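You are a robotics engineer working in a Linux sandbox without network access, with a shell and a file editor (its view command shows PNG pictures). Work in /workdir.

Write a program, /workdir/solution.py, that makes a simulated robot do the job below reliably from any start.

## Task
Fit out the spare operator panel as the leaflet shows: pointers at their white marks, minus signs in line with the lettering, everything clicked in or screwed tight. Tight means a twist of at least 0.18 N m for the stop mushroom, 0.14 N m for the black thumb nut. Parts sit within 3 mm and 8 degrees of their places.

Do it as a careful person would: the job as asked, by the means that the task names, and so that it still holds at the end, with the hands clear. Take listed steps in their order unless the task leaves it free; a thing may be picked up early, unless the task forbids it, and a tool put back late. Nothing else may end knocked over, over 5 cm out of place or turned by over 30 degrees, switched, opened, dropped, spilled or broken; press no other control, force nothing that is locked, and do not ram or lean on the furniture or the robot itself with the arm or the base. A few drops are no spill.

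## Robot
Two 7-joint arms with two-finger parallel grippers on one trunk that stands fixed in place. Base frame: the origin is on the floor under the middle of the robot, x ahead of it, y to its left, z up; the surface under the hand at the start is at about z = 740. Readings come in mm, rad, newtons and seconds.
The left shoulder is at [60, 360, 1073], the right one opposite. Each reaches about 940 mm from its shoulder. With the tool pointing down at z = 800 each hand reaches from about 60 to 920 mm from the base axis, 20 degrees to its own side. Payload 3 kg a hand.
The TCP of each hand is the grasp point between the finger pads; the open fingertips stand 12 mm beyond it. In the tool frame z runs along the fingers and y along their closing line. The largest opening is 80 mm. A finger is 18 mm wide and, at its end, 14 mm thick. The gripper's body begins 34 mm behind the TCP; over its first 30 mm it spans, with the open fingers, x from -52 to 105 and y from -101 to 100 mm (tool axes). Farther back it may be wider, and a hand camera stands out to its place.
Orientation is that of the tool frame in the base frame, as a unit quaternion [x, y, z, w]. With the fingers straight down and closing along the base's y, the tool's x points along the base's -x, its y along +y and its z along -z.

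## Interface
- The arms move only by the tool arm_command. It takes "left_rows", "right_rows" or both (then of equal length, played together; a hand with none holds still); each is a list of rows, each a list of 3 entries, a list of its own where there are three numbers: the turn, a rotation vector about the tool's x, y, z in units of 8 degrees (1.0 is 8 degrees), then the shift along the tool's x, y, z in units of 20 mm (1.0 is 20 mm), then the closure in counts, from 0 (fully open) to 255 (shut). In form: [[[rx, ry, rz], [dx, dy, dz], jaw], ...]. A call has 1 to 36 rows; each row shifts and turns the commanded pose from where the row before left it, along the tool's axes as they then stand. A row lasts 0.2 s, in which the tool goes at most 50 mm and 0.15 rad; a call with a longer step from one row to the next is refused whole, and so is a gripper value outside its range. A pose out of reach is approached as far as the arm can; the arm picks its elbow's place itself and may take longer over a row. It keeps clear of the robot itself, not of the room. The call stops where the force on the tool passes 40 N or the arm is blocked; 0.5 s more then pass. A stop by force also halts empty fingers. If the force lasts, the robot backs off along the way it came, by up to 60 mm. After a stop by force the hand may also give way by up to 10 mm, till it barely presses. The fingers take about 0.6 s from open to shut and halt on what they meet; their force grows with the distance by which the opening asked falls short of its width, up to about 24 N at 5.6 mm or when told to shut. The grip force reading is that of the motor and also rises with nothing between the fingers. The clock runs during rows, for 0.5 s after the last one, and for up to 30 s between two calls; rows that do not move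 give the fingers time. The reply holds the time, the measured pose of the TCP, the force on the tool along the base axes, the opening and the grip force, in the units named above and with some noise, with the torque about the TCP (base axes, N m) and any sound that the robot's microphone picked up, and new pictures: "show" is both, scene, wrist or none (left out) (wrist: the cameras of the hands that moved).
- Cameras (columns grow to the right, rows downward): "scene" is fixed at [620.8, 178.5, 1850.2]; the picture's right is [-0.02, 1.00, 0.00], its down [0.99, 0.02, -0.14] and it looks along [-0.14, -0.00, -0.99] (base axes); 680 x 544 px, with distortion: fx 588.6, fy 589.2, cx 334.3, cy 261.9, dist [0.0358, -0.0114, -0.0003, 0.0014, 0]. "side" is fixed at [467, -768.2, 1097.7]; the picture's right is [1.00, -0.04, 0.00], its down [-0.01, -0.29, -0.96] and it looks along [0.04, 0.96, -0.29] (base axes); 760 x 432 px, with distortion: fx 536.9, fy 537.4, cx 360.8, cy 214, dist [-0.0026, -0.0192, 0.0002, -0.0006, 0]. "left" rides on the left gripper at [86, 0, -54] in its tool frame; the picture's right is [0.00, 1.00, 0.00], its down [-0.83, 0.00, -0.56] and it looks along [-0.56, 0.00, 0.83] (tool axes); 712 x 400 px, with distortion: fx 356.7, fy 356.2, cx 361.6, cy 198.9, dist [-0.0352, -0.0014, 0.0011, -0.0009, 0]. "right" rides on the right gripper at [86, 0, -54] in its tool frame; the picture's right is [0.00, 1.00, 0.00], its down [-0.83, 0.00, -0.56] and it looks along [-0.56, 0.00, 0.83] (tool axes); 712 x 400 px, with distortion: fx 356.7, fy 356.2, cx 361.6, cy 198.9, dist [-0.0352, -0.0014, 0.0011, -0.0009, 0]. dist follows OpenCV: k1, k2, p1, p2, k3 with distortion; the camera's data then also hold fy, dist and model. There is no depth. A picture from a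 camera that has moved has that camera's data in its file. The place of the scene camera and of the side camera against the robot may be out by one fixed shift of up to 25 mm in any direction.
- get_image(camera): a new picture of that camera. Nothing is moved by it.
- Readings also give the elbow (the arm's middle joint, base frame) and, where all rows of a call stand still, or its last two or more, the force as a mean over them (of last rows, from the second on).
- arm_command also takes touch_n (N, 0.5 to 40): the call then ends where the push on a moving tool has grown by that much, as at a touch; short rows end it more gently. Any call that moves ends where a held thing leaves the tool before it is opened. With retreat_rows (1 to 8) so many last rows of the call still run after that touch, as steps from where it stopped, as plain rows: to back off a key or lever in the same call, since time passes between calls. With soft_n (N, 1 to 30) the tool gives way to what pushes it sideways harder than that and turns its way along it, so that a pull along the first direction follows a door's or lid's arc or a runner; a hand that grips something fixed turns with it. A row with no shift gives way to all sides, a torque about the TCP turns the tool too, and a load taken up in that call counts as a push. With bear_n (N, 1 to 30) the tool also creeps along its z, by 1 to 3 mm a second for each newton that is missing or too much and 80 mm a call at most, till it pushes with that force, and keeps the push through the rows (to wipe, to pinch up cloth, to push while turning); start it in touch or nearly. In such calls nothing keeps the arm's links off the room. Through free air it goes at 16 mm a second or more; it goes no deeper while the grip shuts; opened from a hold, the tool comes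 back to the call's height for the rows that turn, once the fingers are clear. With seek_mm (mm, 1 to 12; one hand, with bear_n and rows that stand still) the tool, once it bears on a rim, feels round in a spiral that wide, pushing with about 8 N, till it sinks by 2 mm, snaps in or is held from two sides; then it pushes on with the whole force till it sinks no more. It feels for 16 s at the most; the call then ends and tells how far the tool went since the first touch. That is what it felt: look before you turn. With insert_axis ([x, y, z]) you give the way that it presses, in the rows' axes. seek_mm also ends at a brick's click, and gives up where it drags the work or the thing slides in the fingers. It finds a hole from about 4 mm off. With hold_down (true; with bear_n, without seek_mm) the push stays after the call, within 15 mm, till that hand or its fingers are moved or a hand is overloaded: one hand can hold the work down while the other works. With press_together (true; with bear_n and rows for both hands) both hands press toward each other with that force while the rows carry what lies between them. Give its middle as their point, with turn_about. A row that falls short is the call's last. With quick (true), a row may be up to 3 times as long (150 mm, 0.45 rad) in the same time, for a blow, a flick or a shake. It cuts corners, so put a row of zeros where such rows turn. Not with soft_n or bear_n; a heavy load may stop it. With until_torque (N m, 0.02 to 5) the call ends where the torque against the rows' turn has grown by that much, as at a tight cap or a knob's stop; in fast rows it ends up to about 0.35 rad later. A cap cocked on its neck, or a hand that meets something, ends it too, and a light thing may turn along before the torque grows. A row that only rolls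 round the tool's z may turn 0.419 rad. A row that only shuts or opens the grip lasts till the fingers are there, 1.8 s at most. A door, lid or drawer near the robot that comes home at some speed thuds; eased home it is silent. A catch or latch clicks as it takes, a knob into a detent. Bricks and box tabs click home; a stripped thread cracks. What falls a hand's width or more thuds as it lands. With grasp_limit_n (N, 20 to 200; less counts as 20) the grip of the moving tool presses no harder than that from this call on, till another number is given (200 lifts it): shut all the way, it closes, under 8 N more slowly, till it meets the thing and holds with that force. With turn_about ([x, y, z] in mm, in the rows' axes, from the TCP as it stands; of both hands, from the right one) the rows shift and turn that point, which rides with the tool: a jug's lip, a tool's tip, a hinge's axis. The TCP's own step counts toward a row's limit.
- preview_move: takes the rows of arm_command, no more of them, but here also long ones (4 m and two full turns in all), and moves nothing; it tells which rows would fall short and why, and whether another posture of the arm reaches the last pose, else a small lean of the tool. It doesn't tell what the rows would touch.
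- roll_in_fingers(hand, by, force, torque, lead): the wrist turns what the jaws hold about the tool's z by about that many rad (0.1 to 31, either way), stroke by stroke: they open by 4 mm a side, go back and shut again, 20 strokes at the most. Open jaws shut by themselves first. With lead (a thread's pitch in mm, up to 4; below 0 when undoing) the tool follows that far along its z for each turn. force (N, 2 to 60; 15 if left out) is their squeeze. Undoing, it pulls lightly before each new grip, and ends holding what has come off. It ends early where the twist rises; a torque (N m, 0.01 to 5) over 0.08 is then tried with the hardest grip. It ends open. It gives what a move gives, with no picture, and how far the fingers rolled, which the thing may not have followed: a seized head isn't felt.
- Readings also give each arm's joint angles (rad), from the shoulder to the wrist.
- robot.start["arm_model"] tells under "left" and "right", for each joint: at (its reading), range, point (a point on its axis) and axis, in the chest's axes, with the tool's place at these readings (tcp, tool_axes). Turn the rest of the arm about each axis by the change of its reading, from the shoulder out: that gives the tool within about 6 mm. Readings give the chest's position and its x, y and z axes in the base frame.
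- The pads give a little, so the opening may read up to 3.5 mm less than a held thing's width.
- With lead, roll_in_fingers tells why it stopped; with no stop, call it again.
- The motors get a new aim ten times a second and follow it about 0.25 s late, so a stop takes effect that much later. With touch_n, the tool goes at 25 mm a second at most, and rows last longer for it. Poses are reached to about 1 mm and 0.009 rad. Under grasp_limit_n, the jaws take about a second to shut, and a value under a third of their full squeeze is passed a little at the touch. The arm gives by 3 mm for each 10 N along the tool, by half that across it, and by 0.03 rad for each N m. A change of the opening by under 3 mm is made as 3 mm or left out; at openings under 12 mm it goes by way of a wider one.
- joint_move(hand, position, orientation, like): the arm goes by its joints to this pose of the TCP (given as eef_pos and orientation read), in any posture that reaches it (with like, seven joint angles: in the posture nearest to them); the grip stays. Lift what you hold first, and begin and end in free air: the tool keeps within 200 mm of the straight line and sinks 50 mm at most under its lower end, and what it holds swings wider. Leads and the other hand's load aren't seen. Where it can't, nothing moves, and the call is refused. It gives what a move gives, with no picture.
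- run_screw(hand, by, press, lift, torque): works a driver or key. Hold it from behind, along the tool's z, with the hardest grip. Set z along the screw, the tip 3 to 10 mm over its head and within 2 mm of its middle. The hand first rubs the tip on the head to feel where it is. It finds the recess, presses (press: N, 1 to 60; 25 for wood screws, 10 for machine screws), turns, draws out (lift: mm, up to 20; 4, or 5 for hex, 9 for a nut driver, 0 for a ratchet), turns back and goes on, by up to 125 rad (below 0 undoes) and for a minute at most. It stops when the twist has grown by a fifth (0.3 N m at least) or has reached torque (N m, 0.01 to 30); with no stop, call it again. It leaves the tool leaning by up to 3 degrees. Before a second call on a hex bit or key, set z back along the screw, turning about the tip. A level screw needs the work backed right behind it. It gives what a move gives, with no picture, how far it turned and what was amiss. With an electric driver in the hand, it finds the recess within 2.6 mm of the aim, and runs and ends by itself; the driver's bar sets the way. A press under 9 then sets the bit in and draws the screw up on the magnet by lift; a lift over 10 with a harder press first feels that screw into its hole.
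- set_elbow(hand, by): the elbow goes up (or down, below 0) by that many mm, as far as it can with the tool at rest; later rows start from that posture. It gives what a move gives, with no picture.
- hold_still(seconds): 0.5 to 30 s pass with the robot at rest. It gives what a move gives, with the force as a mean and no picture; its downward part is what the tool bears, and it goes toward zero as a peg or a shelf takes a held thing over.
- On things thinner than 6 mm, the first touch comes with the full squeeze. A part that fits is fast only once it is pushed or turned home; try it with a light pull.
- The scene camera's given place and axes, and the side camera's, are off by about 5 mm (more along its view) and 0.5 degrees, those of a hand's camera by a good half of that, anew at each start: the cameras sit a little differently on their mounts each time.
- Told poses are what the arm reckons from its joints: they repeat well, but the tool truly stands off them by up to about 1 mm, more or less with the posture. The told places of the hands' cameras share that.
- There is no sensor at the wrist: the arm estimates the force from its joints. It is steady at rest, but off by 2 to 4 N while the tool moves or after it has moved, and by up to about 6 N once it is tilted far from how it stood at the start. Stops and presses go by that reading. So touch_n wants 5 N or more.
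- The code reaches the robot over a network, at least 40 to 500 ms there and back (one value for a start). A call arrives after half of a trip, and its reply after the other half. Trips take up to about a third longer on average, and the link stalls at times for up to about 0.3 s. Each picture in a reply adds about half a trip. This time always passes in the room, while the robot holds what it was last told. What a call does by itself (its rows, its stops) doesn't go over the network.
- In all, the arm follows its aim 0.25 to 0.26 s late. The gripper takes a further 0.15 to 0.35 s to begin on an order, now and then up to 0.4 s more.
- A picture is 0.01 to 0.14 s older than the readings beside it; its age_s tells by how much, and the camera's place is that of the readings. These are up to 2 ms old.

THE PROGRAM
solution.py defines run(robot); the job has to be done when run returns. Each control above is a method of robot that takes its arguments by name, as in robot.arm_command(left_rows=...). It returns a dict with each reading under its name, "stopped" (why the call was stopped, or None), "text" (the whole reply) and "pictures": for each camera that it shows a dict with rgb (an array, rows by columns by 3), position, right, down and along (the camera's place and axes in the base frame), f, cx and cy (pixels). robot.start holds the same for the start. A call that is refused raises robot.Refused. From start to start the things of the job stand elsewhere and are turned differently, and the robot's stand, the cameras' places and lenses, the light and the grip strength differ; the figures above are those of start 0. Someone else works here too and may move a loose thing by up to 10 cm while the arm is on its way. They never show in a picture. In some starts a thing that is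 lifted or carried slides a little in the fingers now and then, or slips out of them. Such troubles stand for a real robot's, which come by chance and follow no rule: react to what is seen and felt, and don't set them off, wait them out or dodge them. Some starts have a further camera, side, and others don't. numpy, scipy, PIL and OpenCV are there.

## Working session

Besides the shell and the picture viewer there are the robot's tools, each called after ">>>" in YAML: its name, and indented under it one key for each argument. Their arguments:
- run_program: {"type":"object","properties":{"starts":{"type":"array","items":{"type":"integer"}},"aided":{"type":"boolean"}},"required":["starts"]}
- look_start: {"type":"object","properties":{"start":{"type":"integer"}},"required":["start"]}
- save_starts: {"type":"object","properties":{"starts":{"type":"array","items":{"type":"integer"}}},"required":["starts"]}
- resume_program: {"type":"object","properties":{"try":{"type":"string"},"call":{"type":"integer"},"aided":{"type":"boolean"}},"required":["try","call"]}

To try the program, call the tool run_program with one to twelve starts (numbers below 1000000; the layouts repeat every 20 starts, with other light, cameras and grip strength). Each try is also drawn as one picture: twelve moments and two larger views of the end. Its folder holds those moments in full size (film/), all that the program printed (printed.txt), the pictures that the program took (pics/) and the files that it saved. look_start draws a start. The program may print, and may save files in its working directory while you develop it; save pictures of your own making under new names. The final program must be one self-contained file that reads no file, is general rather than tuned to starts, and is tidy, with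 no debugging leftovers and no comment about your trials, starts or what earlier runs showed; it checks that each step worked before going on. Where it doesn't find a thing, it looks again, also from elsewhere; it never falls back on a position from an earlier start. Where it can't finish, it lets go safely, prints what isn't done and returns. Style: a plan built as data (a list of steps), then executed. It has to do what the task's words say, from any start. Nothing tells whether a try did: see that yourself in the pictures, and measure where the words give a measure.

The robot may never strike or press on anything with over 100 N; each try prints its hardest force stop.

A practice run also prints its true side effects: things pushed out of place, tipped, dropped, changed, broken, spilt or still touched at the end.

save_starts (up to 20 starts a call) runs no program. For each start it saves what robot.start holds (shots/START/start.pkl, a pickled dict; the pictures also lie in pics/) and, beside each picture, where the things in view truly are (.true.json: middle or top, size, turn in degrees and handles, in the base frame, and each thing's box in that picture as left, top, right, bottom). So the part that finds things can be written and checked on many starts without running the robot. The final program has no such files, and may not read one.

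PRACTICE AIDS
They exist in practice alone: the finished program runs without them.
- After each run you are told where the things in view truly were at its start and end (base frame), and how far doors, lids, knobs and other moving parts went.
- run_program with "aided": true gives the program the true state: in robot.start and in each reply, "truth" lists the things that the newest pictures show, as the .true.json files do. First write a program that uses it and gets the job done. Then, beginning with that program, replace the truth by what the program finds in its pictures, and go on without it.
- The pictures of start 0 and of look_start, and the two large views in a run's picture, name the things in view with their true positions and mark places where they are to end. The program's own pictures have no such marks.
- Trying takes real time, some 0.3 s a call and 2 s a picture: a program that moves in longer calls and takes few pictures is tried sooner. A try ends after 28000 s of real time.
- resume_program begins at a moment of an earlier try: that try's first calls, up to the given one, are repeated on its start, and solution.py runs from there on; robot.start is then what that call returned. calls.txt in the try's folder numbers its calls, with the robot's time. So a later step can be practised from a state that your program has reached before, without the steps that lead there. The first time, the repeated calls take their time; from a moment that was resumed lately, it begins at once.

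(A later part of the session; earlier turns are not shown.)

View /workdir/runs/029_start215/film.png

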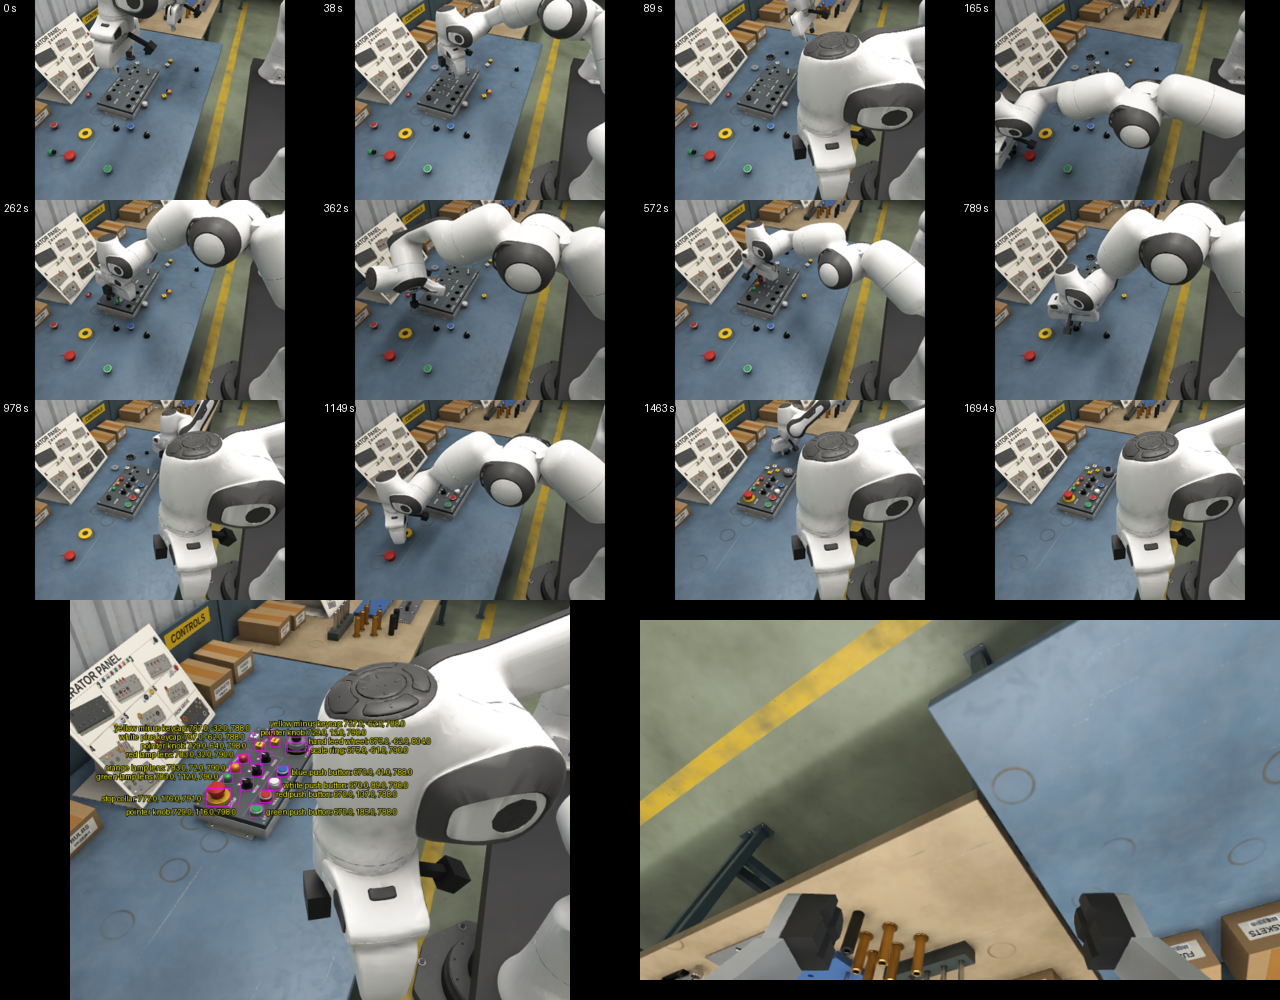

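```bash
cd /workdir/dev; ls; wc -l src/*.py; cat src/70_job.py
```

```text
__pycache__
a.py
base.py
build.sh
cal0.npy
cal0.py
crop.py
drops.py
dv.py
exp.py
fitshape.py
geo.py
inv0.pkl
inv1.pkl
inv10.pkl
inv11.pkl
inv12.pkl
inv13.pkl
inv14.pkl
inv15.pkl
inv16.pkl
inv17.pkl
inv18.pkl
inv19.pkl
inv2.pkl
inv3.pkl
inv4.pkl
inv5.pkl
inv6.pkl
inv7.pkl
inv8.pkl
inv9.pkl
lib.py
mont.py
p1.py
panel0.py
panels.npy
src
stats.py
sub.py
t_a.py
t_att.py
t_cal.py
t_col.py
t_find.py
t_ik.py
t_knob.py
t_knob2.py
t_knob3.py
t_none.py
t_plan.py
t_tip.py
vis.py
x_block.py
x_data.py
x_drift.py
x_drop.py
x_few.py
x_keys.py
x_sab.py
   19 src/10_head.py
   16 src/12_dev.py
  165 src/15_data.py
   42 src/20_geometry.py
   94 src/30_camera.py
   83 src/35_panel.py
  127 src/40_shapes.py
  230 src/45_find.py
  220 src/60_arm.py
  286 src/65_plan.py
  505 src/70_job.py
 1787 total
# ---------------------------------------------------------------- the job

CRUISE, CARRY = 80, 50  # the TCP's least height for moves across, empty and with a part
# Views of the panel: place along it, swivel of the hand, distance, pitch. The last three are spares.
PANEL_VIEWS = [(0, 0, 260, -28), (90, 0, 200, 0), (-80, 0, 200, 0), (-30, -70, 190, 0), (30, -140, 190, 0),
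               (30, 75, 190, 0), (0, 35, 230, -10), (0, -35, 230, -10), (0, -100, 230, 0)]
# Views of one side of the table: x, y, yaw, pitch.
SURVEY = [(100, 250, 0, -15), (-160, 250, 0, -25), (-130, 60, 0, -20), (60, 430, 0, -15)]
SEARCH = [(0, 60, 0, -10), (110, 40, 60, 0), (-90, 200, -90, -10), (120, 260, 90, -10), (-200, 430, 30, -15), (130, 500, 0, 0)]


class Job:
    def __init__(self, robot):
        self.arms = [Arm(robot, side) for side in ("left", "right")]
        self.room = Room()
        self.astray = set()  # names of parts that may lie any way up
        self.mirages = []    # sightings that came to nothing
        self.active = None   # the arm that is over the work
        self.move = None     # the transfer under way

    @property
    def todo(self):
        return [step for step in PLAN if step.home not in self.room.fitted]

    # ------------------------------------------------------------ getting about

    def travel(self, arm, p, R):
        """Take the hand to a pose and feel its way down. One arm at a time is over the work."""
        if self.active not in (None, arm):
            self.park(self.active)
        self.active = arm
        if not arm.is_at(np.r_[p[:2], arm.p[2]], R, 6, 12):
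            self.cross(arm, p, R)
        if not arm.is_at(p, R, 2, 1) and not arm.feel(p, R, 25, 15, 5):
            raise Trouble("the hand didn't get down to its place")

    def cross(self, arm, p, R):
        """Go up and across to above a pose, at a height where the hand is clear of everything."""
        for height in range(CARRY if arm.hold else CRUISE, 261, 10):
            start, end = np.r_[arm.p[:2], max(height, arm.p[2])], np.r_[p[:2], max(height, p[2])]
            if all(self.room.clearance(*pose) > 6 for pose in arm.way(end, R, start, step=25)):
                break
        for pose in (start, arm.R), (end, R):
            if not arm.is_at(*pose, 2, 1) and (stop := arm.move(*pose)):
                raise Trouble("the part slipped out of the fingers" if "left the tool" in stop else "the hand was stopped on its way")
        if arm.is_wound() or not arm.is_at(end, R, 8, 4):
            for _ in range(3):
                tight = min(self.room.clearance(*pose) for pose in arm.chain.sweep(arm.joints, end, R)) < 25
                if tight and arm.margin(end + 50 * UP, R) > 0:
                    end = end + 50 * UP
                    arm.rise(50)
            arm.repose(end, R)
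        if not arm.is_at(np.r_[p[:2], arm.p[2]], R, 8, 4):
            raise Trouble(f"the {arm.side} arm didn't reach its place")

    def park(self, arm):
        self.active = None
        with suppress(Trouble):
            self.travel(arm, *arm.calibration.local(np.array([350, 540 * arm.sign, 1070]), tool_axes(30 * arm.sign)))
        self.active = None

    def view_of(self, arm, target, distance, yaw, pitch):
        """Look at a point from as near to that direction as the arm gets."""
        target = np.array(target, float)
        swivel = wrapped(yaw - arm.bearing(target))
        arm.open_to(80)
        for less, extra in product((0, 0.25, 0.5, 0.75, 1), range(0, 31, 5)):
            pose = looking_at(target, distance, yaw - less * swivel, pitch + extra)
            if arm.margin(*pose) > 0.1 and self.room.clearance(*pose) > 6:
                with suppress(Trouble):
                    self.travel(arm, *pose)
                break
        else: note("   NO VIEW", arm.side, target, yaw, pitch)  # dev
        return arm.look()

    # ------------------------------------------------------------ looking

    def measure_panel(self):
        """A touch, and views of the holes from several sides, tell each arm the panel's pose and how its camera sits."""
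        for arm in self.arms:
            self.park(arm)
        for arm, y in zip(self.arms * 2, (30, -30, 250, -250)):
            score, middle, yaw = find_panel(self.view_of(arm, (0, y, 0), 420, 0, -18))
            if score > 0.38:
                break
        else:
            raise Stuck("the panel wasn't found")
        for each in sorted(self.arms, key=lambda each: each is not arm):
            each.adopt(Calibration(np.zeros(6), ROUGH_PANEL + middle, yaw))
            each.adopt(Calibration(np.zeros(6), ROUGH_PANEL + middle + UP * self.touch_top(each), yaw))
            views = []
            for along, swivel, distance, pitch in PANEL_VIEWS:
                target = np.array([-5, along * each.sign, 0])
                views.append(self.view_of(each, target, distance, each.bearing(target) + swivel * each.sign, pitch))
                if len(views) >= 6:
                    calibration, misfit = calibrate(views, each.calibration)
                    if misfit < 0.45:
                        break
            else:
                raise Stuck(f"the {each.side} arm couldn't measure the panel")
            note("calibrated", each.side, calibration.origin, "%.2f %.2f" % (calibration.yaw, misfit), len(views), calibration.mount)  # dev
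            each.adopt(calibration)

    def touch_top(self, arm):
        """The height at which the fingertips meet a bare place on the panel's top."""
        spot = np.r_[BARE_SPOTS[int(arm.sign < 0)], FINGERTIP]
        R = tool_axes(arm.bearing(spot))
        arm.open_to(0)
        for _ in range(3):
            with suppress(Trouble):
                self.travel(arm, spot + 12 * UP, R)
                arm.feel(spot - 15 * UP, R, 1.5, 6, 1)
                touched = arm.p[2]
                arm.rise(-3, step=1, rest=2)
                note("   touch", touched, arm.p, arm.force)  # dev
                if arm.p[2] > touched - 1:
                    return arm.p[2] - FINGERTIP
        raise Stuck(f"the {arm.side} arm couldn't feel the panel")

    def spot(self, view, heed=None):
        """Read a view: its scene, and what may be parts that are still to be fitted."""
        scene = Scene(view, self.room.fitted, heed)
        seen = [part for name in dict.fromkeys(step.name for step in self.todo) for part in scene.find(name, name in self.astray)]
        return scene, [part for part in seen if self.room.holds(part)]

    def take_stock(self, view):
        """Add what a view from afar shows to the known loose parts."""
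        scene, seen = self.spot(view)
        seen = [part for part in seen if not any(part.name == other.name and overlap(part, other) for other in self.mirages)]
        self.room.loose = distinct(seen + self.room.loose, [step.name for step in self.todo])
        return scene

    def survey(self, stations, until=None):
        """Look over the table; with until, only till a part of that name is known."""
        scenes = []
        for arm, (x, y, yaw, pitch) in product(sorted(self.arms, key=lambda arm: arm is not self.active), stations):
            if any(part.name == until for part in self.room.loose):
                break
            note("   survey", arm.side, x, y, until) if until else None  # dev
            scenes.append(self.take_stock(self.view_of(arm, (x, y * arm.sign, TABLE), 410, yaw * arm.sign, pitch)))
        return scenes

    def nearest(self, step):
        """The loose part for a step; looks again, and from elsewhere, if none is known."""
        for search, stations in enumerate((SURVEY, SEARCH, SURVEY + SEARCH)):
            if search == 1:
                self.astray.add(step.name)
            if search == 2:
                self.mirages.clear()
            self.survey(stations, step.name)
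            parts = [part for part in self.room.loose if part.name == step.name]
            if parts:
                return min(parts, key=lambda part: np.linalg.norm(part.p - step.home.p) - 9 * part.level - 500 * part.match)
        raise Stuck(f"no {step.name} was found")

    def examine(self, part):
        """Tell which way up a part lies, and on what, from slanting views from three sides."""
        arm = min(self.arms, key=lambda arm: arm.across(part.middle) - 100 * (arm is self.active))
        views = [self.view_of(arm, part.middle, 180 - part.level, arm.bearing(part.p) + swivel, 5) for swivel in (-75, 0, 75)]
        for view in views: keep("oblique", arm, view, part)  # dev
        scenes = [Scene(view, self.room.fitted, part.middle[:2]) for view in views]
        guesses = [resting(part.name, part.middle[:2], turn([0, tilt, 0]), part.level) for tilt in part.kind.tilts]
        guesses += [step.loosely for step in self.todo if step.name == part.name and overlap(part, step.home)]
        ways = [located(scenes, guess) for guess in guesses]
        most = max(1, *(seen.score for seen, _ in ways))
        ways.sort(key=lambda way: -way[1] - 0.5 * way[0].score / most)
        ways += [propped(scenes, seen) for seen, _ in ways[:3] if ways[0][1] < 1.5]  # dev
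        note("   examine", ["%.0f z%.0f %.2f %.2f" % (s.tilt, s.middle[2], a, s.score / most) for s, a in ways], ways[0][0].middle, against_truth(arm, ways[0][0]))  # dev
        ways = ways[:len(guesses)]  # dev
        seen, agreement = ways[0]
        if agreement < 1.5:
            leaning, better = max((propped(scenes, seen) for seen, _ in ways[:3]), key=lambda way: way[1])
            seen, agreement = (leaning, better) if better > agreement + 0.2 else ways[0]
        self.room.loose.remove(part)
        if agreement < 1.1:
            self.mirages.append(part)
        else:
            self.room.loose.append(replace(seen, proof=EXAMINED))

    def sight(self, arm, part):
        """Look at a part from close by: the part as it lies, or None if it isn't there as thought."""
        view = arm.look()
        scene, seen = self.spot(view, part.middle[:2])
        seen = distinct([new for new in seen if view.shows(new.points, 12).all()])
        known = [next((new for new in seen if new.name == other.name and overlap(new, other)), other)
                 for other in self.room.loose if other is not part and not scene.lacks(other)]
        here, agreement = located([scene], part)
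        keep("sight", arm, view, here)  # dev
        note("   sight", here.middle, "tilt %.0f agreement %.2f match %.2f n %d" % (here.tilt, agreement, here.match, len(known) + 1), against_truth(arm, here))  # dev
        if agreement < part.proof:
            here.proof = DOUBTFUL
        if here.match > 0.35:
            known.append(here)
        else:
            self.mirages.append(part)
        for new in seen:
            if not any(in_line(view, new, other) for other in known + self.room.fitted):
                known.append(new)
        self.room.loose = known
        return here if here in known and agreement >= part.proof else None

    def agreement(self, view, part):
        """Fit a part to a close view: the part as seen, and how well its edges and colours agree, up to 2."""
        seen, share = measured([view], part)
        match = Scene(view, self.room.fitted, part.p[:2]).placed(seen, 1).match
        note("   agree", seen.p - part.p, "turn %.1f share %.2f match %.2f" % (turn_of(seen.R @ part.R.T)[2], share, match), against_truth(self.active, seen))  # dev
        return seen, share + match if np.linalg.norm(seen.p - part.p) < 4 else 0

    # ------------------------------------------------------------ taking

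    def size_up(self, step):
        """Find the part, choose a move and go over it, till a close look bears the choice out."""
        part = None
        for _ in range(9):
            checked = part is not None
            part = part or self.nearest(step)
            if part.proof == DOUBTFUL:
                part = self.examine(part)
                continue
            self.move = checked and choose(self.room, [self.active], part, step) or choose(self.room, self.arms, part, step)
            if self.move is None:
                note("   no way", part.middle, part.tilt, part.match)  # dev
                if part.proof == EXAMINED:
                    self.room.loose.remove(part)
                    self.mirages.append(part)
                    raise Trouble(f"there is no way to take the {part.name}")
                part.proof = DOUBTFUL
                continue
            arm, grasp = self.move.arm, self.move.grasp
            note("  move", arm.side, part.middle, "cost %.1f yaw %.0f pitch %.0f w %.0f doubt %.1f -> %s pitch %.0f" % (self.move.cost, heading(grasp.R[:, 1]) - 90, -np.degrees(np.arcsin(grasp.R[2, 0])), grasp.width, grasp.doubt, self.move.place.goal.p, pitch_of(self.move.place.R)))  # dev
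            back = grasp.R[:2, 2] * (CRUISE - grasp.p[2]) / grasp.R[2, 2]
            over = max((np.r_[grasp.p[:2] + share * back, CRUISE] for share in (1, 0.5, 0)),
                       key=lambda p: min(arm.margin(p, grasp.R), 0.15))
            if checked and arm is self.active and arm.is_at(over, grasp.R, 60, 25):
                return
            arm.open_to(grasp.width + PICK_PLAY + 20)
            self.travel(arm, over, grasp.R)
            part = self.sight(arm, part)
        raise Trouble(f"the {step.name} couldn't be made out")

    def take(self, move):
        """Grip the part, by one more look from just above it."""
        arm, part, grasp = move.arm, move.part, move.grasp
        clear = UP * (lowest_tcp(grasp.R, part.points[:, 2].max() + 5) - grasp.p[2])
        arm.open_to(grasp.width + PICK_PLAY)
        self.travel(arm, grasp.p + clear, grasp.R)
        arm.set_fingers(grasp.width + PICK_PLAY)
        arm.settle(grasp.p + clear, grasp.R)
        view = arm.look()
        keep("near", arm, view, part)  # dev
        seen, agreement = self.agreement(view, part)
        if agreement < 0.7:
            raise Trouble(f"the {part.name} isn't where it was")
        motion = seen.R @ part.R.T
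        p, R = seen.p + motion @ (grasp.p - part.p), motion @ grasp.R
        arm.settle(p + clear, R)
        if not arm.feel(p, R, 4, 9, 2.5):
            raise Trouble(f"the fingers met something on their way to the {part.name}")
        arm.set_fingers(0)
        note("   grip", arm.p - p, "w %.1f of %.1f" % (arm.opening, grasp.width), arm.force, arm.squeeze)  # dev
        if not grasp.least - 3.5 < arm.opening < grasp.width + 1.5:
            arm.release(grasp.width + PICK_PLAY)
            raise Trouble(f"the {part.name} wasn't gripped as meant")
        self.room.loose.remove(part)
        centred = seen.p + arm.R[:, 1] * ((arm.p - p) @ arm.R[:, 1])
        arm.hold, arm.grip = Part(part.name, (centred - arm.p) @ arm.R, arm.R.T @ seen.R), arm.opening

    def check_grip(self, arm):
        if arm.opening < 0.5 * arm.grip:
            raise Trouble(f"the {arm.hold.name} slipped out of the fingers")

    def check_hold(self, arm):
        """Make sure that the part is still in the fingers, and see where it lies in them now."""
        self.check_grip(arm)
        view, held = arm.look(), arm.held
        leeway = np.c_[np.array([3 * held.R[:, 2], 1.5 * arm.R[:, 1]]), np.zeros((2, 3))]
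        seen, share = fit_edges([view], held, leeway, (12, 8, 6, 4, 3, 2, 2, 1.5))
        keep("hold", arm, view, held)  # dev
        note("   hold", (seen.middle - held.middle) @ arm.R, "share %.2f w %.1f" % (share, arm.opening), against_truth(arm, held, arm.R))  # dev
        held = seen if share > 0.4 else held
        if held.name == "knob" and held.tilt < 10 and (yaw := pointer_heading(view, held.p)) is not None:
            turned = wrapped(yaw - heading(held.R[:, 0]))
            held.R = yawed(turned if abs(turned) > 3.5 else 0) @ held.R
        arm.hold = Part(held.name, (held.p - arm.p) @ arm.R, arm.R.T @ held.R)

    # ------------------------------------------------------------ putting down

    def bring(self, arm, goals, above):
        """Carry the held part to so far above the best of its goals; gives the place."""
        for look in (True, False):
            place = Planner(self.room, arm, None).place(Grasp(arm.p, arm.R, arm.grip), arm.held, goals)[1]
            if place is None:
                raise Trouble(f"the {arm.hold.name} can't be put down as it is held")
            hover = place.p + UP * (above - place.short)
            self.travel(arm, hover, place.R)
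            arm.settle(hover, place.R)
            if look:
                self.check_hold(arm)
                goals = [place.goal]
        return place

    def let_go(self, arm):
        for _ in range(2):
            if arm.force[2] > 4:
                arm.rise(arm.force[2] / STIFFNESS - 0.5)
        arm.release(arm.opening + 1 + RELEASE_PLAY)

    def set_down(self, arm, goals):
        place = self.bring(arm, goals, 8)
        arm.feel(place.p - UP * 2.5, place.R, 1.5, 7, 4.5)
        note("   down", arm.p - place.p, arm.force, "short %.1f" % place.short)  # dev
        self.let_go(arm)
        arm.move(arm.p - arm.R[:, 2] * 30 * (pitch_of(arm.R) > 45) + UP * 4, step=10)
        part = replace(place.goal, score=1, match=1)
        self.room.loose.append(part if round(part.tilt) in (0, part.kind.tilts[0]) else replace(part, proof=DOUBTFUL))
        self.astray.add(part.name)

    def insert(self, arm, step):
        """Bring the held part into its hole or onto its post, feeling for it where it meets the rim."""
        place = self.bring(arm, spun(step.home), step.mouth - step.seat + 8)
        entered = min(step.rest + 3, (step.rest + step.mouth) / 2)
        arm.feel(place.p + UP * max(step.rest - step.seat - place.short - 0.7, -0.7), place.R, 2.5, 8, entered - step.rest + 0.7)
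        note("   in", arm.p - place.p, arm.force, "underside %.1f short %.1f" % (arm.held.p[2], place.short))  # dev
        for _ in range(2):
            self.check_grip(arm)
            if arm.held.p[2] > entered + place.short and not arm.clicked:
                arm.seek()
                note("   seek", arm.p - place.p, arm.force, arm.reply["stopped"][25:70] if arm.reply["stopped"] else None)  # dev
        if arm.held.p[2] > entered + place.short and not arm.clicked:
            raise Trouble(f"the {step.name} didn't go in")
        return place

    def lay(self, arm, step):
        self.insert(arm, step)
        self.let_go(arm)

    def click(self, arm, step):
        """Push the part in till it snaps: first as it is held, then from above with the shut fingers."""
        arm.clicked = False
        place = self.insert(arm, step)
        for force in (step.effort, step.effort + 5):
            if not arm.clicked:
                arm.push(force, place.p[2])
                note("   push", arm.p - place.p, arm.force, arm.clicked)  # dev
        self.let_go(arm)
        if not arm.clicked:
            self.press(arm, step)
        if not arm.clicked:
            self.take_back(step, step.loosely, "didn't click")

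    def press(self, arm, step):
        top, planner = step.home.p + UP * (step.home.kind.height + FINGERTIP), Planner(self.room, arm, None)
        R = min((tool_axes(yaw) for yaw in range(0, 360, 15)), key=lambda R: planner.cost(top, R, 0, top[2] - FINGERTIP, np.inf))
        arm.rise(top[2] + 20 - arm.p[2])
        self.travel(arm, top + UP * 20, R)
        arm.set_fingers(0)
        arm.settle(top + UP * 20, R)
        arm.feel(top, R, 2.5, 8, 4)
        for force in (step.effort + 4, step.effort + 10):
            if not arm.clicked:
                arm.push(force, top[2])
                note("   press", arm.p - top, arm.force, arm.clicked)  # dev
        arm.rise(35)

    def screw(self, arm, step):
        """Turn the part down its thread, a turn at a time, till it is tight."""
        self.lay(arm, step)
        xy, thread, rolled = (arm.p[:2] + step.xy) / 2, (step.rest - step.seat) / step.lead * 2 * np.pi, 0

        def turn_by(angle, **options):
            underside = np.interp(rolled, (0, thread), (step.rest, step.seat))
            arm.settle(np.r_[xy, underside + step.home.kind.grip], turn(swing(arm.R[:, 2], -UP)) @ arm.R)
            return arm.roll(angle, lead=np.sign(angle) * step.lead, **options)

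        for _ in range(int(thread / 6.3) + 5):
            angle, tight = turn_by(6.3, torque=step.effort)
            rolled += angle
            if tight and rolled > thread - 7:
                return
            if tight:
                break
        for rolled in np.arange(min(rolled, thread), -1, -6.3):
            turn_by(-6.3, torque=2 * step.effort)
        arm.release(step.home.kind.width + PICK_PLAY)
        self.take_back(step, step.loosely, "didn't run down its thread")

    # ------------------------------------------------------------ checking and mending

    def check_home(self, step, view):
        """Make sure that a part sits in its place, turned as it should be; looks from elsewhere if in doubt."""
        arm, home = self.active, step.home
        keep("home", arm, view, home)  # dev
        seen, agreement = self.agreement(view, home)
        for swivel in (50, -50):
            if agreement < 0.6:
                view = self.view_of(arm, home.middle, 170, arm.bearing(home.p) + swivel, 0)
                seen, agreement = self.agreement(view, home)
        if agreement < 0.3:
            raise Trouble(f"the {step.name} isn't in its place")
        if home.kind.period == 180:
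            scene = Scene(view, self.room.fitted, home.p[:2])
            seen = max((seen, replace(seen, R=yawed(90) @ seen.R)), key=lambda part: scene.placed(part, 1).score)
        if abs(wrapped(heading(seen.R[:, 0]) - step.yaw, home.kind.period or 360)) > (45 if home.kind.square else 5.5):
            self.take_back(step, seen, "is turned the wrong way")

    def take_back(self, step, part, fault):
        """Pull a part that sits wrongly off its place, so that it is put aside and fitted anew."""
        self.room.fitted = [other for other in self.room.fitted if other is not step.home]
        self.room.loose.append(part)
        self.move = Planner(self.room, self.active, part).onward(part, step, 30)
        if self.move:
            self.take(self.move)
            self.active.rise(16, step=2)
        raise Trouble(f"the {step.name} {fault}")

    def recover(self, step, trouble):
        """After trouble: mind where it was met, and put the part aside if it is held, else look for it anew."""
        print(f"Trying again: {trouble}.")
        note("TROUBLE", trouble)  # dev
        arm, move, self.move = self.active, self.move, None
        self.astray.add(step.name)
        self.room.fitted = [other for other in self.room.fitted if other is not step.home]
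        if move is None:
            return
        move.arm.troubled += [(move.grasp.p, move.grasp.R), (move.place.p, move.place.R)]
        taken = move.part not in self.room.loose
        for attempt in range(4):
            if arm.hold is None or not arm.holds_on():
                break
            if attempt == 3:
                raise Stuck(f"the {step.name} couldn't be put aside")
            with suppress(Trouble):
                return self.set_down(arm, self.room.rests(arm, move.part))
        self.room.loose = [part for part in self.room.loose if part is not move.part]
        self.take_stock(self.view_of(arm, (*arm.p[:2], TABLE), 330, arm.bearing(arm.p), -20))
        if taken:  # it may have dropped into its place
            self.room.loose.append(replace(step.loosely, score=1, match=1, proof=DOUBTFUL))

    # ------------------------------------------------------------ the steps

    def fit(self, step):
        """Move the step's part on till it is seated and seen to be home."""
        for _ in range(6):
            self.size_up(step)
            arm = self.move.arm
            self.take(self.move)
            if self.move.seats:
                {"click": self.click, "lay": self.lay, "screw": self.screw}[step.means](arm, step)
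                arm.rise(CRUISE - arm.p[2])
                self.check_home(step, arm.look())
                self.room.fitted.append(step.home)
                return
            self.set_down(arm, [self.move.place.goal])
        raise Trouble(f"the {step.name} couldn't be stood upright")

    def see_to(self, step):
        for _ in range(10):
            note("STEP", step.name, step.xy, "attempt", _, "t", max(arm.reply["time"] for arm in self.arms))  # dev
            try:
                return self.fit(step)
            except Trouble as trouble:
                self.recover(step, trouble)
        raise Stuck(f"the {step.name} couldn't be fitted")

    def look_over(self):
        """Check once more each part that no other covers."""
        view = None
        for step in sorted({step.xy: step for step in PLAN}.values(), key=lambda step: step.xy[1]):
            if view is None or not view.shows(step.home.points, 50).all():
                view = self.view_of(self.active, step.home.middle + [0, 40, 0], 210, 0, -20)
            note("LOOK", step.name)  # dev
            try:
                self.check_home(step, view)
            except Trouble as trouble:
                self.recover(step, trouble)
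                self.see_to(step)
                view = None

    def carry_out(self):
        self.measure_panel()
        for scene in self.survey(SURVEY):
            self.room.map_back(scene)
        note("survey", len(self.room.loose), "parts")  # dev
        for step in PLAN:
            self.see_to(step)
        self.look_over()

    def stand_down(self):
        """Lower anything that is still held till it rests, let go and take the hand clear."""
        arm = self.active
        if arm and arm.hold:
            arm.feel(np.r_[arm.p[:2], lowest_tcp(arm.R, TABLE)], arm.R, 5, 8, 1)
            self.let_go(arm)
        if arm:
            self.park(arm)


def run(robot):
    job = Job(robot)
    try:
        job.carry_out()
    except (Stuck, robot.Refused) as reason:
        print(f"Stopped: {reason}.")
    job.stand_down()
    print("Not done: " + ", ".join(step.name for step in job.todo) if job.todo else "The panel is fitted out.")
```

```bash
cd /workdir/dev; cat src/10_head.py src/12_dev.py src/15_data.py src/20_geometry.py src/30_camera.py src/35_panel.py
```

```text
"""Fit out the operator panel as its leaflet shows.

Lengths are in mm and angles in degrees, but joint angles and rolls of the wrist in rad. A pose is a
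position p and a rotation matrix R in the panel's frame: its origin is the middle of the panel's top,
x runs away from the robot, y to the robot's left and z up. Each arm keeps its own measure of that
frame, since each has its own small errors.
"""
from contextlib import suppress
from dataclasses import dataclass, replace
from functools import cached_property
from itertools import product

import cv2
import numpy as np
from scipy.ndimage import minimum_filter1d
from scipy.optimize import least_squares
from scipy.spatial.transform import Rotation, Slerp
from scipy.special import expit

np.set_printoptions(suppress=True, linewidth=200, precision=1)  # dev
def note(*a): print(*a, file=open('log.txt', 'a'), flush=True)  # dev
def against_truth(arm, part, axes=np.eye(3)):  # dev
    names = {'hand feed wheel': 'hand wheel', 'pointer knob': 'knob', 'white plus keycap': 'plus keycap', 'yellow minus keycap': 'minus keycap'}  # dev
    things = [t for t in getattr(arm, 'truth', None) or [] if names.get(t['name'], t['name'].replace('lamp ', '').replace('push ', '')) == part.name]  # dev
    if not things: return ''  # dev
    o = arm.calibration.origin; o = np.r_[(o[:2] + [5, 0]).round(-1) - [5, 0], 786]  # dev
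    t = min(things, key=lambda t: np.linalg.norm(np.array(t['centre']) - o - part.middle))  # dev
    yaw = heading(part.R[:, 2]) - 90 if part.tilt > 30 else heading(part.R[:, 0]) - 90 * (part.name == 'knob')  # dev
    return '| true-est %s dyaw %.1f %s' % ((np.array(t['centre']) - o - part.middle) @ axes, wrapped(t['yaw'] - yaw, part.kind.period or 360),  'tilt %d' % t['tilt'])  # dev
KEPT = []  # dev
def keep(tag, arm, view, part):  # dev
    import pickle  # dev
    c = arm.calibration  # dev
    KEPT.append((tag, arm.side, list(view.picture["position"]), view.opening, (c.mount, c.origin, c.yaw, c.grey), part.name, part.p.copy(), part.R.copy(), getattr(arm, 'truth', None), arm.reply["time"]))  # dev
    pickle.dump(KEPT, open('kept.pkl', 'wb'))  # dev
# ---------------------------------------------------------------- the panel and its parts

ROUGH_PANEL = np.array([625.0, 0.0, 786.0])  # where to look first, in the base frame
TABLE = -46.0
PANEL_HALF = np.array([90.0, 165.0])
FEET_HALF = np.array([62.0, 183.0])
# Holes in the panel's top: x, y, radius or half side, square.
HOLES = ([(-55, y, 11.75, False) for y in (135, 87, 39, -9)] + [(58, y, 8.7, False) for y in (62, 22, -18)]
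         + [(x, y, 7.8, True) for x, y in ((72, -112), (42, -142), (42, -82), (12, -112))])
# What stands on it: x, y, radius, height.
POSTS = [(48, 126, 11.5, 20), (-50, -112, 8, 10), (-50, -112, 4, 37)] + [(4, y, 7, 14) for y in (66, 14, -38)]
BARE_SPOTS = np.array([(-3, 143), (-9, -146)])  # at its ends, where a tipped hand has room below it
POINTER = 1.6  # half the width of the bar on a knob


def ring(r, z, corner=None, n=32):
    a = (np.arange(n) + 0.5) * 2 * np.pi / n
    c = np.c_[np.cos(a), np.sin(a)]
    xy = c * r if corner is None else np.sign(c) * (r - corner) + c * corner
    return np.c_[xy, np.full(n, z)]


def layer(colour, *profile, corner=None):
    """A convex slice of a part from (radius, height) pairs; with a corner radius it is square."""
    return colour, np.vstack([ring(r, z, corner) for r, z in profile])


def bar(colour, xs, ys, z):
    return colour, np.array([[x, y, z] for x in xs for y in ys], float)


@dataclass(eq=False)
class Kind:
    """A kind of part, in its own frame: z up from its underside as it is fitted, x along its pointer or dash."""
    colour: str         # the colour that most of it shows
    shape: list         # convex pieces, from the bottom up
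    width: float        # across the place where it is gripped
    grip: float         # the TCP's height on it when it is gripped upright
    waist: float        # the height on it at which it is gripped when it lies on its side
    period: int = 0     # it looks the same every so many degrees; 0 if it is round
    square: bool = False
    tilts: tuple = (0, 90, 180)  # at which it can rest, the usual one first
    lean: float = 12    # if it is let go this far from such a tilt, it falls back to it
    skirt: float = -99  # the height up to which it is wider than where it is gripped

    @cached_property
    def side(self):
        """The tilt at which it lies on its side."""
        return min(self.tilts, key=lambda tilt: abs(tilt - 90))

    @cached_property
    def points(self):
        return np.vstack([points for _, points in self.shape])

    @cached_property
    def height(self):
        return self.points[:, 2].max()

    @cached_property
    def radius(self):
        return np.hypot(*self.points[:, :2].T).max()


def button(colour):
    return Kind(colour, [layer("black", (9.3, 0), (10.5, 1.2), (10.5, 12)), layer("steel", (14.9, 12), (14.9, 13.5)),
                         layer(colour, (14.7, 13.5), (14.7, 22.2)), layer("steel", (14.9, 22.2), (14.9, 22.8)),
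                         layer("white", (14.9, 22.8)), layer(colour, (11.2, 22.9), (11.2, 26.5))],
                29.6, 25.5, 17.5, tilts=(0, 69, 90, 180))


def lens(colour):
    return Kind(colour, [layer("black", (6.4, 0), (7.4, 1), (7.4, 11)),
                         layer(colour, (11, 11), (10.6, 23), (7.5, 26.3), (3, 28))], 22, 25, 18, tilts=(94, 0, 180))


def keycap(colour, plus):
    long, thin = (-6.7, 6.7), (-1.55, 1.55)
    signs = [bar("dark mark", long, thin, 19.7)] + [bar("dark mark", thin, long, 19.7)] * plus
    body = [layer("black", (6.6, 0), (6.6, 8.1), corner=0.8), layer(colour, (9.8, 8.1), (9.8, 19.6), corner=1.2)]
    return Kind(colour, body + signs, 20, 22, 15, period=90 if plus else 180, square=True, tilts=(0, 68, 90, 180))


def disc(colour, radius, height, bore):
    return Kind(colour, [layer(colour, (radius, 0), (radius, height)), layer("hole", (bore, height + 0.1))],
                2 * radius + 0.5, 13.3, height / 2, tilts=(0,))


KINDS = {
    **{f"{colour} button": button(colour) for colour in ("green", "red", "white", "blue")},
    **{f"{colour} lens": lens(colour) for colour in ("green", "orange", "red")},
    "knob": Kind("black", [layer("hole", (3, -0.05)), layer("black", (14, 0), (14, 2.5)), layer("black", (10, 2.5), (9.4, 18.4)),
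                           bar("light mark", (0, 9.4), (-POINTER, POINTER), 19)],
                 20, 18, 15, period=360, tilts=(0, 105, 180), lean=25, skirt=2.5),
    "plus keycap": keycap("white", True),
    "minus keycap": keycap("yellow", False),
    "stop collar": disc("yellow", 26.8, 9.4, 11.6),
    "scale ring": disc("black", 28.4, 9.2, 9.2),
    "hand wheel": Kind("white", [layer("steel", (22.4, 0), (22, 16.2)), layer("white", (22, 16.3)),
                                 layer("hole", (5.1, 16.4))], 45.5, 15, 8, tilts=(0, 90)),
    "stop mushroom": Kind("red", [layer("hole", (11.2, -0.05)), layer("red", (15.4, 0), (15.4, 13)),
                                  layer("red", (15.4, 13), (19.8, 15.5), (19.8, 23.6), (16.5, 27.2), (6.8, 28.5))],
                          39.6, 27, 20, tilts=(0, 74, 180), lean=25),
    "thumb nut": Kind("black", [layer("hole", (4.2, -0.05)), layer("black", (8.5, 0), (8.5, 4.2)),
                                layer("black", (12.3, 4.2), (12.3, 15)), layer("hole", (4.2, 15.1))], 25.5, 16.5, 9.5),
}

# How each colour looks once the panel's grey is taken for white balance: the middle and the spread of
# its brightness against the ground (log), its red less green and its blue less green.
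COLOURS = {
    "black": ((-1.0, 0.0, 0.01), (0.6, 0.05, 0.045)),
    "white": ((0.5, 0.025, -0.01), (0.28, 0.04, 0.05)),
    "red": ((-0.1, 0.5, -0.03), (0.35, 0.13, 0.05)),
    "orange": ((0.1, 0.35, -0.28), (0.3, 0.06, 0.07)),
    "yellow": ((0.25, 0.18, -0.47), (0.3, 0.05, 0.09)),
    "green": ((-0.05, -0.36, -0.27), (0.3, 0.13, 0.09)),
    "blue": ((0.05, -0.15, 0.29), (0.25, 0.07, 0.07)),
}
GROUND_SPREAD = (0.08, 0.03, 0.025)


@dataclass(eq=False)
class Step:
    name: str
    xy: tuple
    mouth: float       # the height of the part's underside where it first meets its hole or post,
    rest: float        # where it has gone in as far as it goes freely,
    seat: float        # and where it is home
    means: str         # "click", "lay" or "screw"
    effort: float = 0  # the push (N) or the twist (N m) to use
    yaw: float = 0
    lead: float = 0    # of its thread

    @cached_property
    def home(self):
        return Part(self.name, np.array([*self.xy, self.seat], float), yawed(self.yaw))

    @property
    def loosely(self):
        """The part in its place, but not pushed or screwed home."""
        return replace(self.home, p=np.array([*self.xy, self.rest], float))


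# The leaflet's steps in its order: lenses and buttons, knobs, keycaps, ring and collar, wheel and mushroom, nut.
PLAN = [
    Step("green lens", (58, 62), 0, -8.3, -10.3, "click", 21),
    Step("orange lens", (58, 22), 0, -8.3, -10.3, "click", 21),
    Step("red lens", (58, -18), 0, -8.3, -10.3, "click", 21),
    Step("green button", (-55, 135), 0, -9.5, -11.5, "click", 18),
    Step("red button", (-55, 87), 0, -9.5, -11.5, "click", 18),
    Step("white button", (-55, 39), 0, -9.5, -11.5, "click", 18),
    Step("blue button", (-55, -9), 0, -9.5, -11.5, "click", 18),
    Step("knob", (4, 66), 14, 4.4, 2.4, "click", 22),
    Step("knob", (4, 14), 14, 4.4, 2.4, "click", 22),
    Step("knob", (4, -38), 14, 4.4, 2.4, "click", 22),
    Step("plus keycap", (72, -112), 0, -6.2, -8.2, "click", 18),
    Step("plus keycap", (42, -142), 0, -6.2, -8.2, "click", 18),
    Step("minus keycap", (42, -82), 0, -6.2, -8.2, "click", 18, yaw=90),
    Step("minus keycap", (12, -112), 0, -6.2, -8.2, "click", 18, yaw=90),
    Step("scale ring", (-50, -112), 37, 0, 0, "lay"),
    Step("stop collar", (48, 126), 20, 0, 0, "lay"),
    Step("hand wheel", (-50, -112), 37, 9.6, 9.6, "lay"),
    Step("stop mushroom", (48, 126), 18.2, 14.6, 10.1, "screw", 0.30, lead=1.5),
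    Step("thumb nut", (-50, -112), 37, 33.4, 25.9, "screw", 0.24, lead=1.25),
]


# ---------------------------------------------------------------- geometry

UP = np.array([0.0, 0.0, 1.0])
DOWN = np.diag([-1.0, 1.0, -1.0])


def turn(vector):
    return cv2.Rodrigues(np.radians(np.array(vector, float)))[0]


def turn_of(matrix):
    return np.degrees(Rotation.from_matrix(matrix).as_rotvec())


def yawed(angle):
    return turn([0, 0, angle])


def heading(vector):
    return np.degrees(np.arctan2(vector[1], vector[0]))


def wrapped(angle, period=360):
    return (angle + period / 2) % period - period / 2


def tool_axes(yaw, pitch=0):
    """Fingers down; a positive pitch swings them away from the camera's side."""
    return yawed(yaw) @ turn([0, -pitch, 0]) @ DOWN


def spread(xs, ys, zs):
    return np.array(list(product(xs, ys, zs)), float)


def swing(a, b):
    """The shortest turn that takes direction a to direction b."""
    axis = np.cross(a, b)
    size = np.linalg.norm(axis)
    return axis / max(size, 1e-9) * np.degrees(np.arctan2(size, np.dot(a, b)))


# ---------------------------------------------------------------- hand cameras

CAMERA_AT = np.array([86.0, 0.0, -54.0])
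CAMERA_AXES = np.array([[0, 1, 0], [-0.8267, 0, -0.5626], [-0.5626, 0, 0.8267]])


def looking_at(target, distance, yaw, pitch):
    """The tool pose that puts the target in the middle of the hand camera's picture."""
    R = tool_axes(yaw, pitch)
    return target - R @ (CAMERA_AXES[2] * distance + CAMERA_AT), R


@dataclass
class Calibration:
    mount: np.ndarray  # the camera's shift and turn against its told place on the hand
    origin: np.ndarray  # the panel's middle in the base frame, as this arm reckons it
    yaw: float = 0.0
    grey: np.ndarray = None  # the panel's colour to this camera

    def local(self, p, R):
        return (p - self.origin) @ yawed(self.yaw), yawed(-self.yaw) @ R

    def base(self, p, R):
        return self.origin + yawed(self.yaw) @ p, yawed(self.yaw) @ R


class View:
    """A hand camera's picture, placed in the panel's frame."""

    def __init__(self, picture, opening, calibration):
        self.picture, self.opening, self.grey = picture, opening, calibration.grey
        self.rgb = picture["rgb"]
        self.size = np.array(self.rgb.shape[1::-1])
        u, _, v = np.linalg.svd(np.array([picture[k] for k in ("right", "down", "along")], float))
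        eye, axes = calibration.local(np.array(picture["position"], float), (u @ v).T)
        self.tool_R = axes @ CAMERA_AXES
        self.tool_p = eye - self.tool_R @ CAMERA_AT
        self.eye = eye + self.tool_R @ calibration.mount[:3]
        self.axes = turn(calibration.mount[3:]) @ axes.T
        self.K = np.array([[picture["f"], 0, picture["cx"]], [0, picture["fy"], picture["cy"]], [0, 0, 1]])
        self.dist = np.array(picture["dist"], float)

    def scale(self, p):
        """Pixels to the mm at a point."""
        return self.K[0, 0] / max((p - self.eye) @ self.axes[2], 50)

    def project(self, points):
        q = (np.asarray(points, float) - self.eye) @ self.axes.T
        x, y = (np.clip(q[..., i] / np.maximum(q[..., 2], 1.0), -20, 20) for i in (0, 1))
        k1, k2, p1, p2, k3 = self.dist
        r2 = np.minimum(x * x + y * y, 2.0)
        gain = 1 + r2 * (k1 + r2 * (k2 + r2 * k3))
        x, y = x * gain + 2 * p1 * x * y + p2 * (r2 + 2 * x * x), y * gain + p1 * (r2 + 2 * y * y) + 2 * p2 * x * y
        return np.stack([self.K[0, 0] * x + self.K[0, 2], self.K[1, 1] * y + self.K[1, 2]], -1)

    def on_level(self, pixels, z):
        pixels = np.asarray(pixels, float)
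        flat = cv2.undistortPoints(pixels.reshape(-1, 1, 2), self.K, self.dist).reshape(pixels.shape)
        rays = flat @ self.axes[:2] + self.axes[2]
        return self.eye + rays * ((z - self.eye[2]) / np.minimum(rays[..., 2], -1e-3))[..., None]

    def sample(self, image, points):
        return cv2.remap(image, self.project(points).astype(np.float32), None, cv2.INTER_LINEAR)

    @cached_property
    def tones(self):
        """The picture with its dark tones spread out, for finding edges."""
        return cv2.GaussianBlur(np.sqrt(self.rgb.astype(np.float32) + 4), (0, 0), 0.7)

    def cover(self, solids, margin=0):
        """The pixels that these convex solids, each given by its corners, cover."""
        mask = np.zeros(self.rgb.shape[:2], np.uint8)
        for corners in solids:
            ahead = (corners - self.eye) @ self.axes[2] > 20
            if ahead.sum() > 2:
                cv2.fillConvexPoly(mask, cv2.convexHull(self.project(corners[ahead]).round().astype(np.int32)), 1)
        return cv2.dilate(mask, np.ones((2 * margin + 1,) * 2)) > 0

    @cached_property
    def hidden(self):
        """The pixels that the fingers cover."""
        y = self.opening / 2
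        pad = [(y - 0.5, y + 15, -6.5), (y - 0.5, y + 15, 12.5)]
        shank = [(y + 8, y + 16, -6), (y + 15, y + 28, -22), (y + 15, y + 28, -36)]
        return self.cover([np.array([[x, side * y, z] for *ys, z in piece for y in ys for x in (-10, 10)])
                           @ self.tool_R.T + self.tool_p for side in (1, -1) for piece in (pad, shank)], 2)

    def shows(self, points, margin=5):
        pixels = self.project(points).round().astype(int)
        inside = ((pixels >= margin) & (pixels < self.size - margin)).all(-1)
        pixels = np.clip(pixels, 0, self.size - 1)
        return inside & ~self.hidden[pixels[..., 1], pixels[..., 0]]


# ---------------------------------------------------------------- the panel

def hole_distance(u, v, hole):
    """How far a point of the panel's top lies outside the hole's edge."""
    du, dv, (size, square) = u - hole[0], v - hole[1], hole[2:]
    return (np.maximum(abs(du), abs(dv)) if square else np.hypot(du, dv)) - size


def find_panel(view):
    """Match the pattern of the panel's holes anywhere in the picture: score, middle, yaw."""
    step, span = 2, 300
    u, v = np.meshgrid(np.arange(-90, 90, step), np.arange(-170, 170, step), indexing="ij")
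    pattern = np.zeros(u.shape, np.float32)
    for hole in HOLES:
        d = hole_distance(u, v, hole)
        inside, around = d < 0, (d > 1) & (d < 6)
        pattern += (inside / inside.sum() - around / around.sum()) / len(HOLES)
    value = view.rgb.max(2)
    dark = np.clip((1 - value / (cv2.medianBlur(value, 61) + 4.0)) / 0.6, 0, 1).astype(np.float32)
    u, v = np.meshgrid(np.arange(-90 - span, 90 + span, step), np.arange(-170 - span, 170 + span, step), indexing="ij")
    middle, matches = view.on_level(view.size / 2, 0), []
    for yaw in range(-30, 31, 3):
        flat = view.sample(dark, np.stack([u, v, 0 * u], -1) @ yawed(yaw).T + middle)
        _, score, _, (j, i) = cv2.minMaxLoc(cv2.matchTemplate(flat, pattern, cv2.TM_CCORR))
        matches.append((score, middle + yawed(yaw) @ [i * step - span, j * step - span, 0], yaw))
    return max(matches, key=lambda match: match[0])


def hole_pixel(view, hole, middle, yaw, reach):
    """The pixel of a hole's middle, from where the top turns dark; None if its edge isn't clean."""
    u, v, size, square = hole
    if square:
        normals = np.repeat([[1, 0], [0, 1], [-1, 0], [0, -1]], 9, 0)
        rim = normals * size + normals[:, ::-1] * np.tile(np.linspace(-4, 4, 9), 4)[:, None]
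    else:
        normals = ring(1, 0)[:, :2]
        rim = normals * size
    steps = np.arange(reach, -reach, -0.1)
    grey, centre = view.rgb.mean(2).astype(np.float32), np.array([u, v], float)
    design = np.c_[normals, np.ones(len(normals))]
    for _ in range(3):
        points = (centre + rim[:, None] + normals[:, None] * steps[:, None]) @ yawed(yaw).T[:2] + middle
        if not view.shows(points).all():
            return None
        profiles = view.sample(grey, points)
        edges = steps[(profiles < 0.72 * np.median(profiles[:, :10])).argmax(1)]
        good = np.ones(len(edges), bool)
        for limit in (2.0, 1.0, 0.5, 0.5):
            solution = np.linalg.lstsq(design[good], edges[good], rcond=None)[0]
            good = abs(edges - design @ solution) < limit
        centre += solution[:2]
    if good.mean() < 0.85 or abs(solution[2]) > 0.8:
        return None
    return view.project(centre @ yawed(yaw).T[:2] + middle)


def calibrate(views, rough):
    """Fit the camera's mount and the panel's place on its level to the holes in the views: calibration and misfit."""
    def calibration(x):
        return Calibration(x[:6], rough.origin + [x[6], x[7], 0], rough.yaw + x[8])

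    def placed(x):
        return [View(view.picture, view.opening, calibration(x)) for view in views]

    def misfits(x, sightings):
        cameras = placed(x)
        errors = [cameras[k].on_level(pixel, 0)[:2] - hole[:2] for k, hole, pixel in sightings]
        return np.r_[np.ravel(errors), x[:3] * 0.1, x[3:6] * 0.5]

    x, guesses = np.zeros(9), [find_panel(view)[1:] for view in placed(np.zeros(9))]
    for reach in (6, 3.5):
        sightings = [(k, hole, hole_pixel(view, hole, *guesses[k], reach))
                     for k, view in enumerate(placed(x)) for hole in HOLES]
        sightings = [sighting for sighting in sightings if sighting[2] is not None]
        if len(sightings) < 4 * len(views):
            return rough, np.inf
        x = least_squares(misfits, x, args=(sightings,), loss="soft_l1", f_scale=0.3).x
        guesses = [(np.zeros(3), 0)] * len(views)
    top, result = np.mgrid[-80:81:4, -160:161:4, 0:1][..., 0].T, calibration(x)
    result.grey = np.median(np.vstack([view.sample(view.rgb, top)[view.shows(top)] for view in placed(x)]), 0)
    return result, np.median(abs(misfits(x, sightings)))
```

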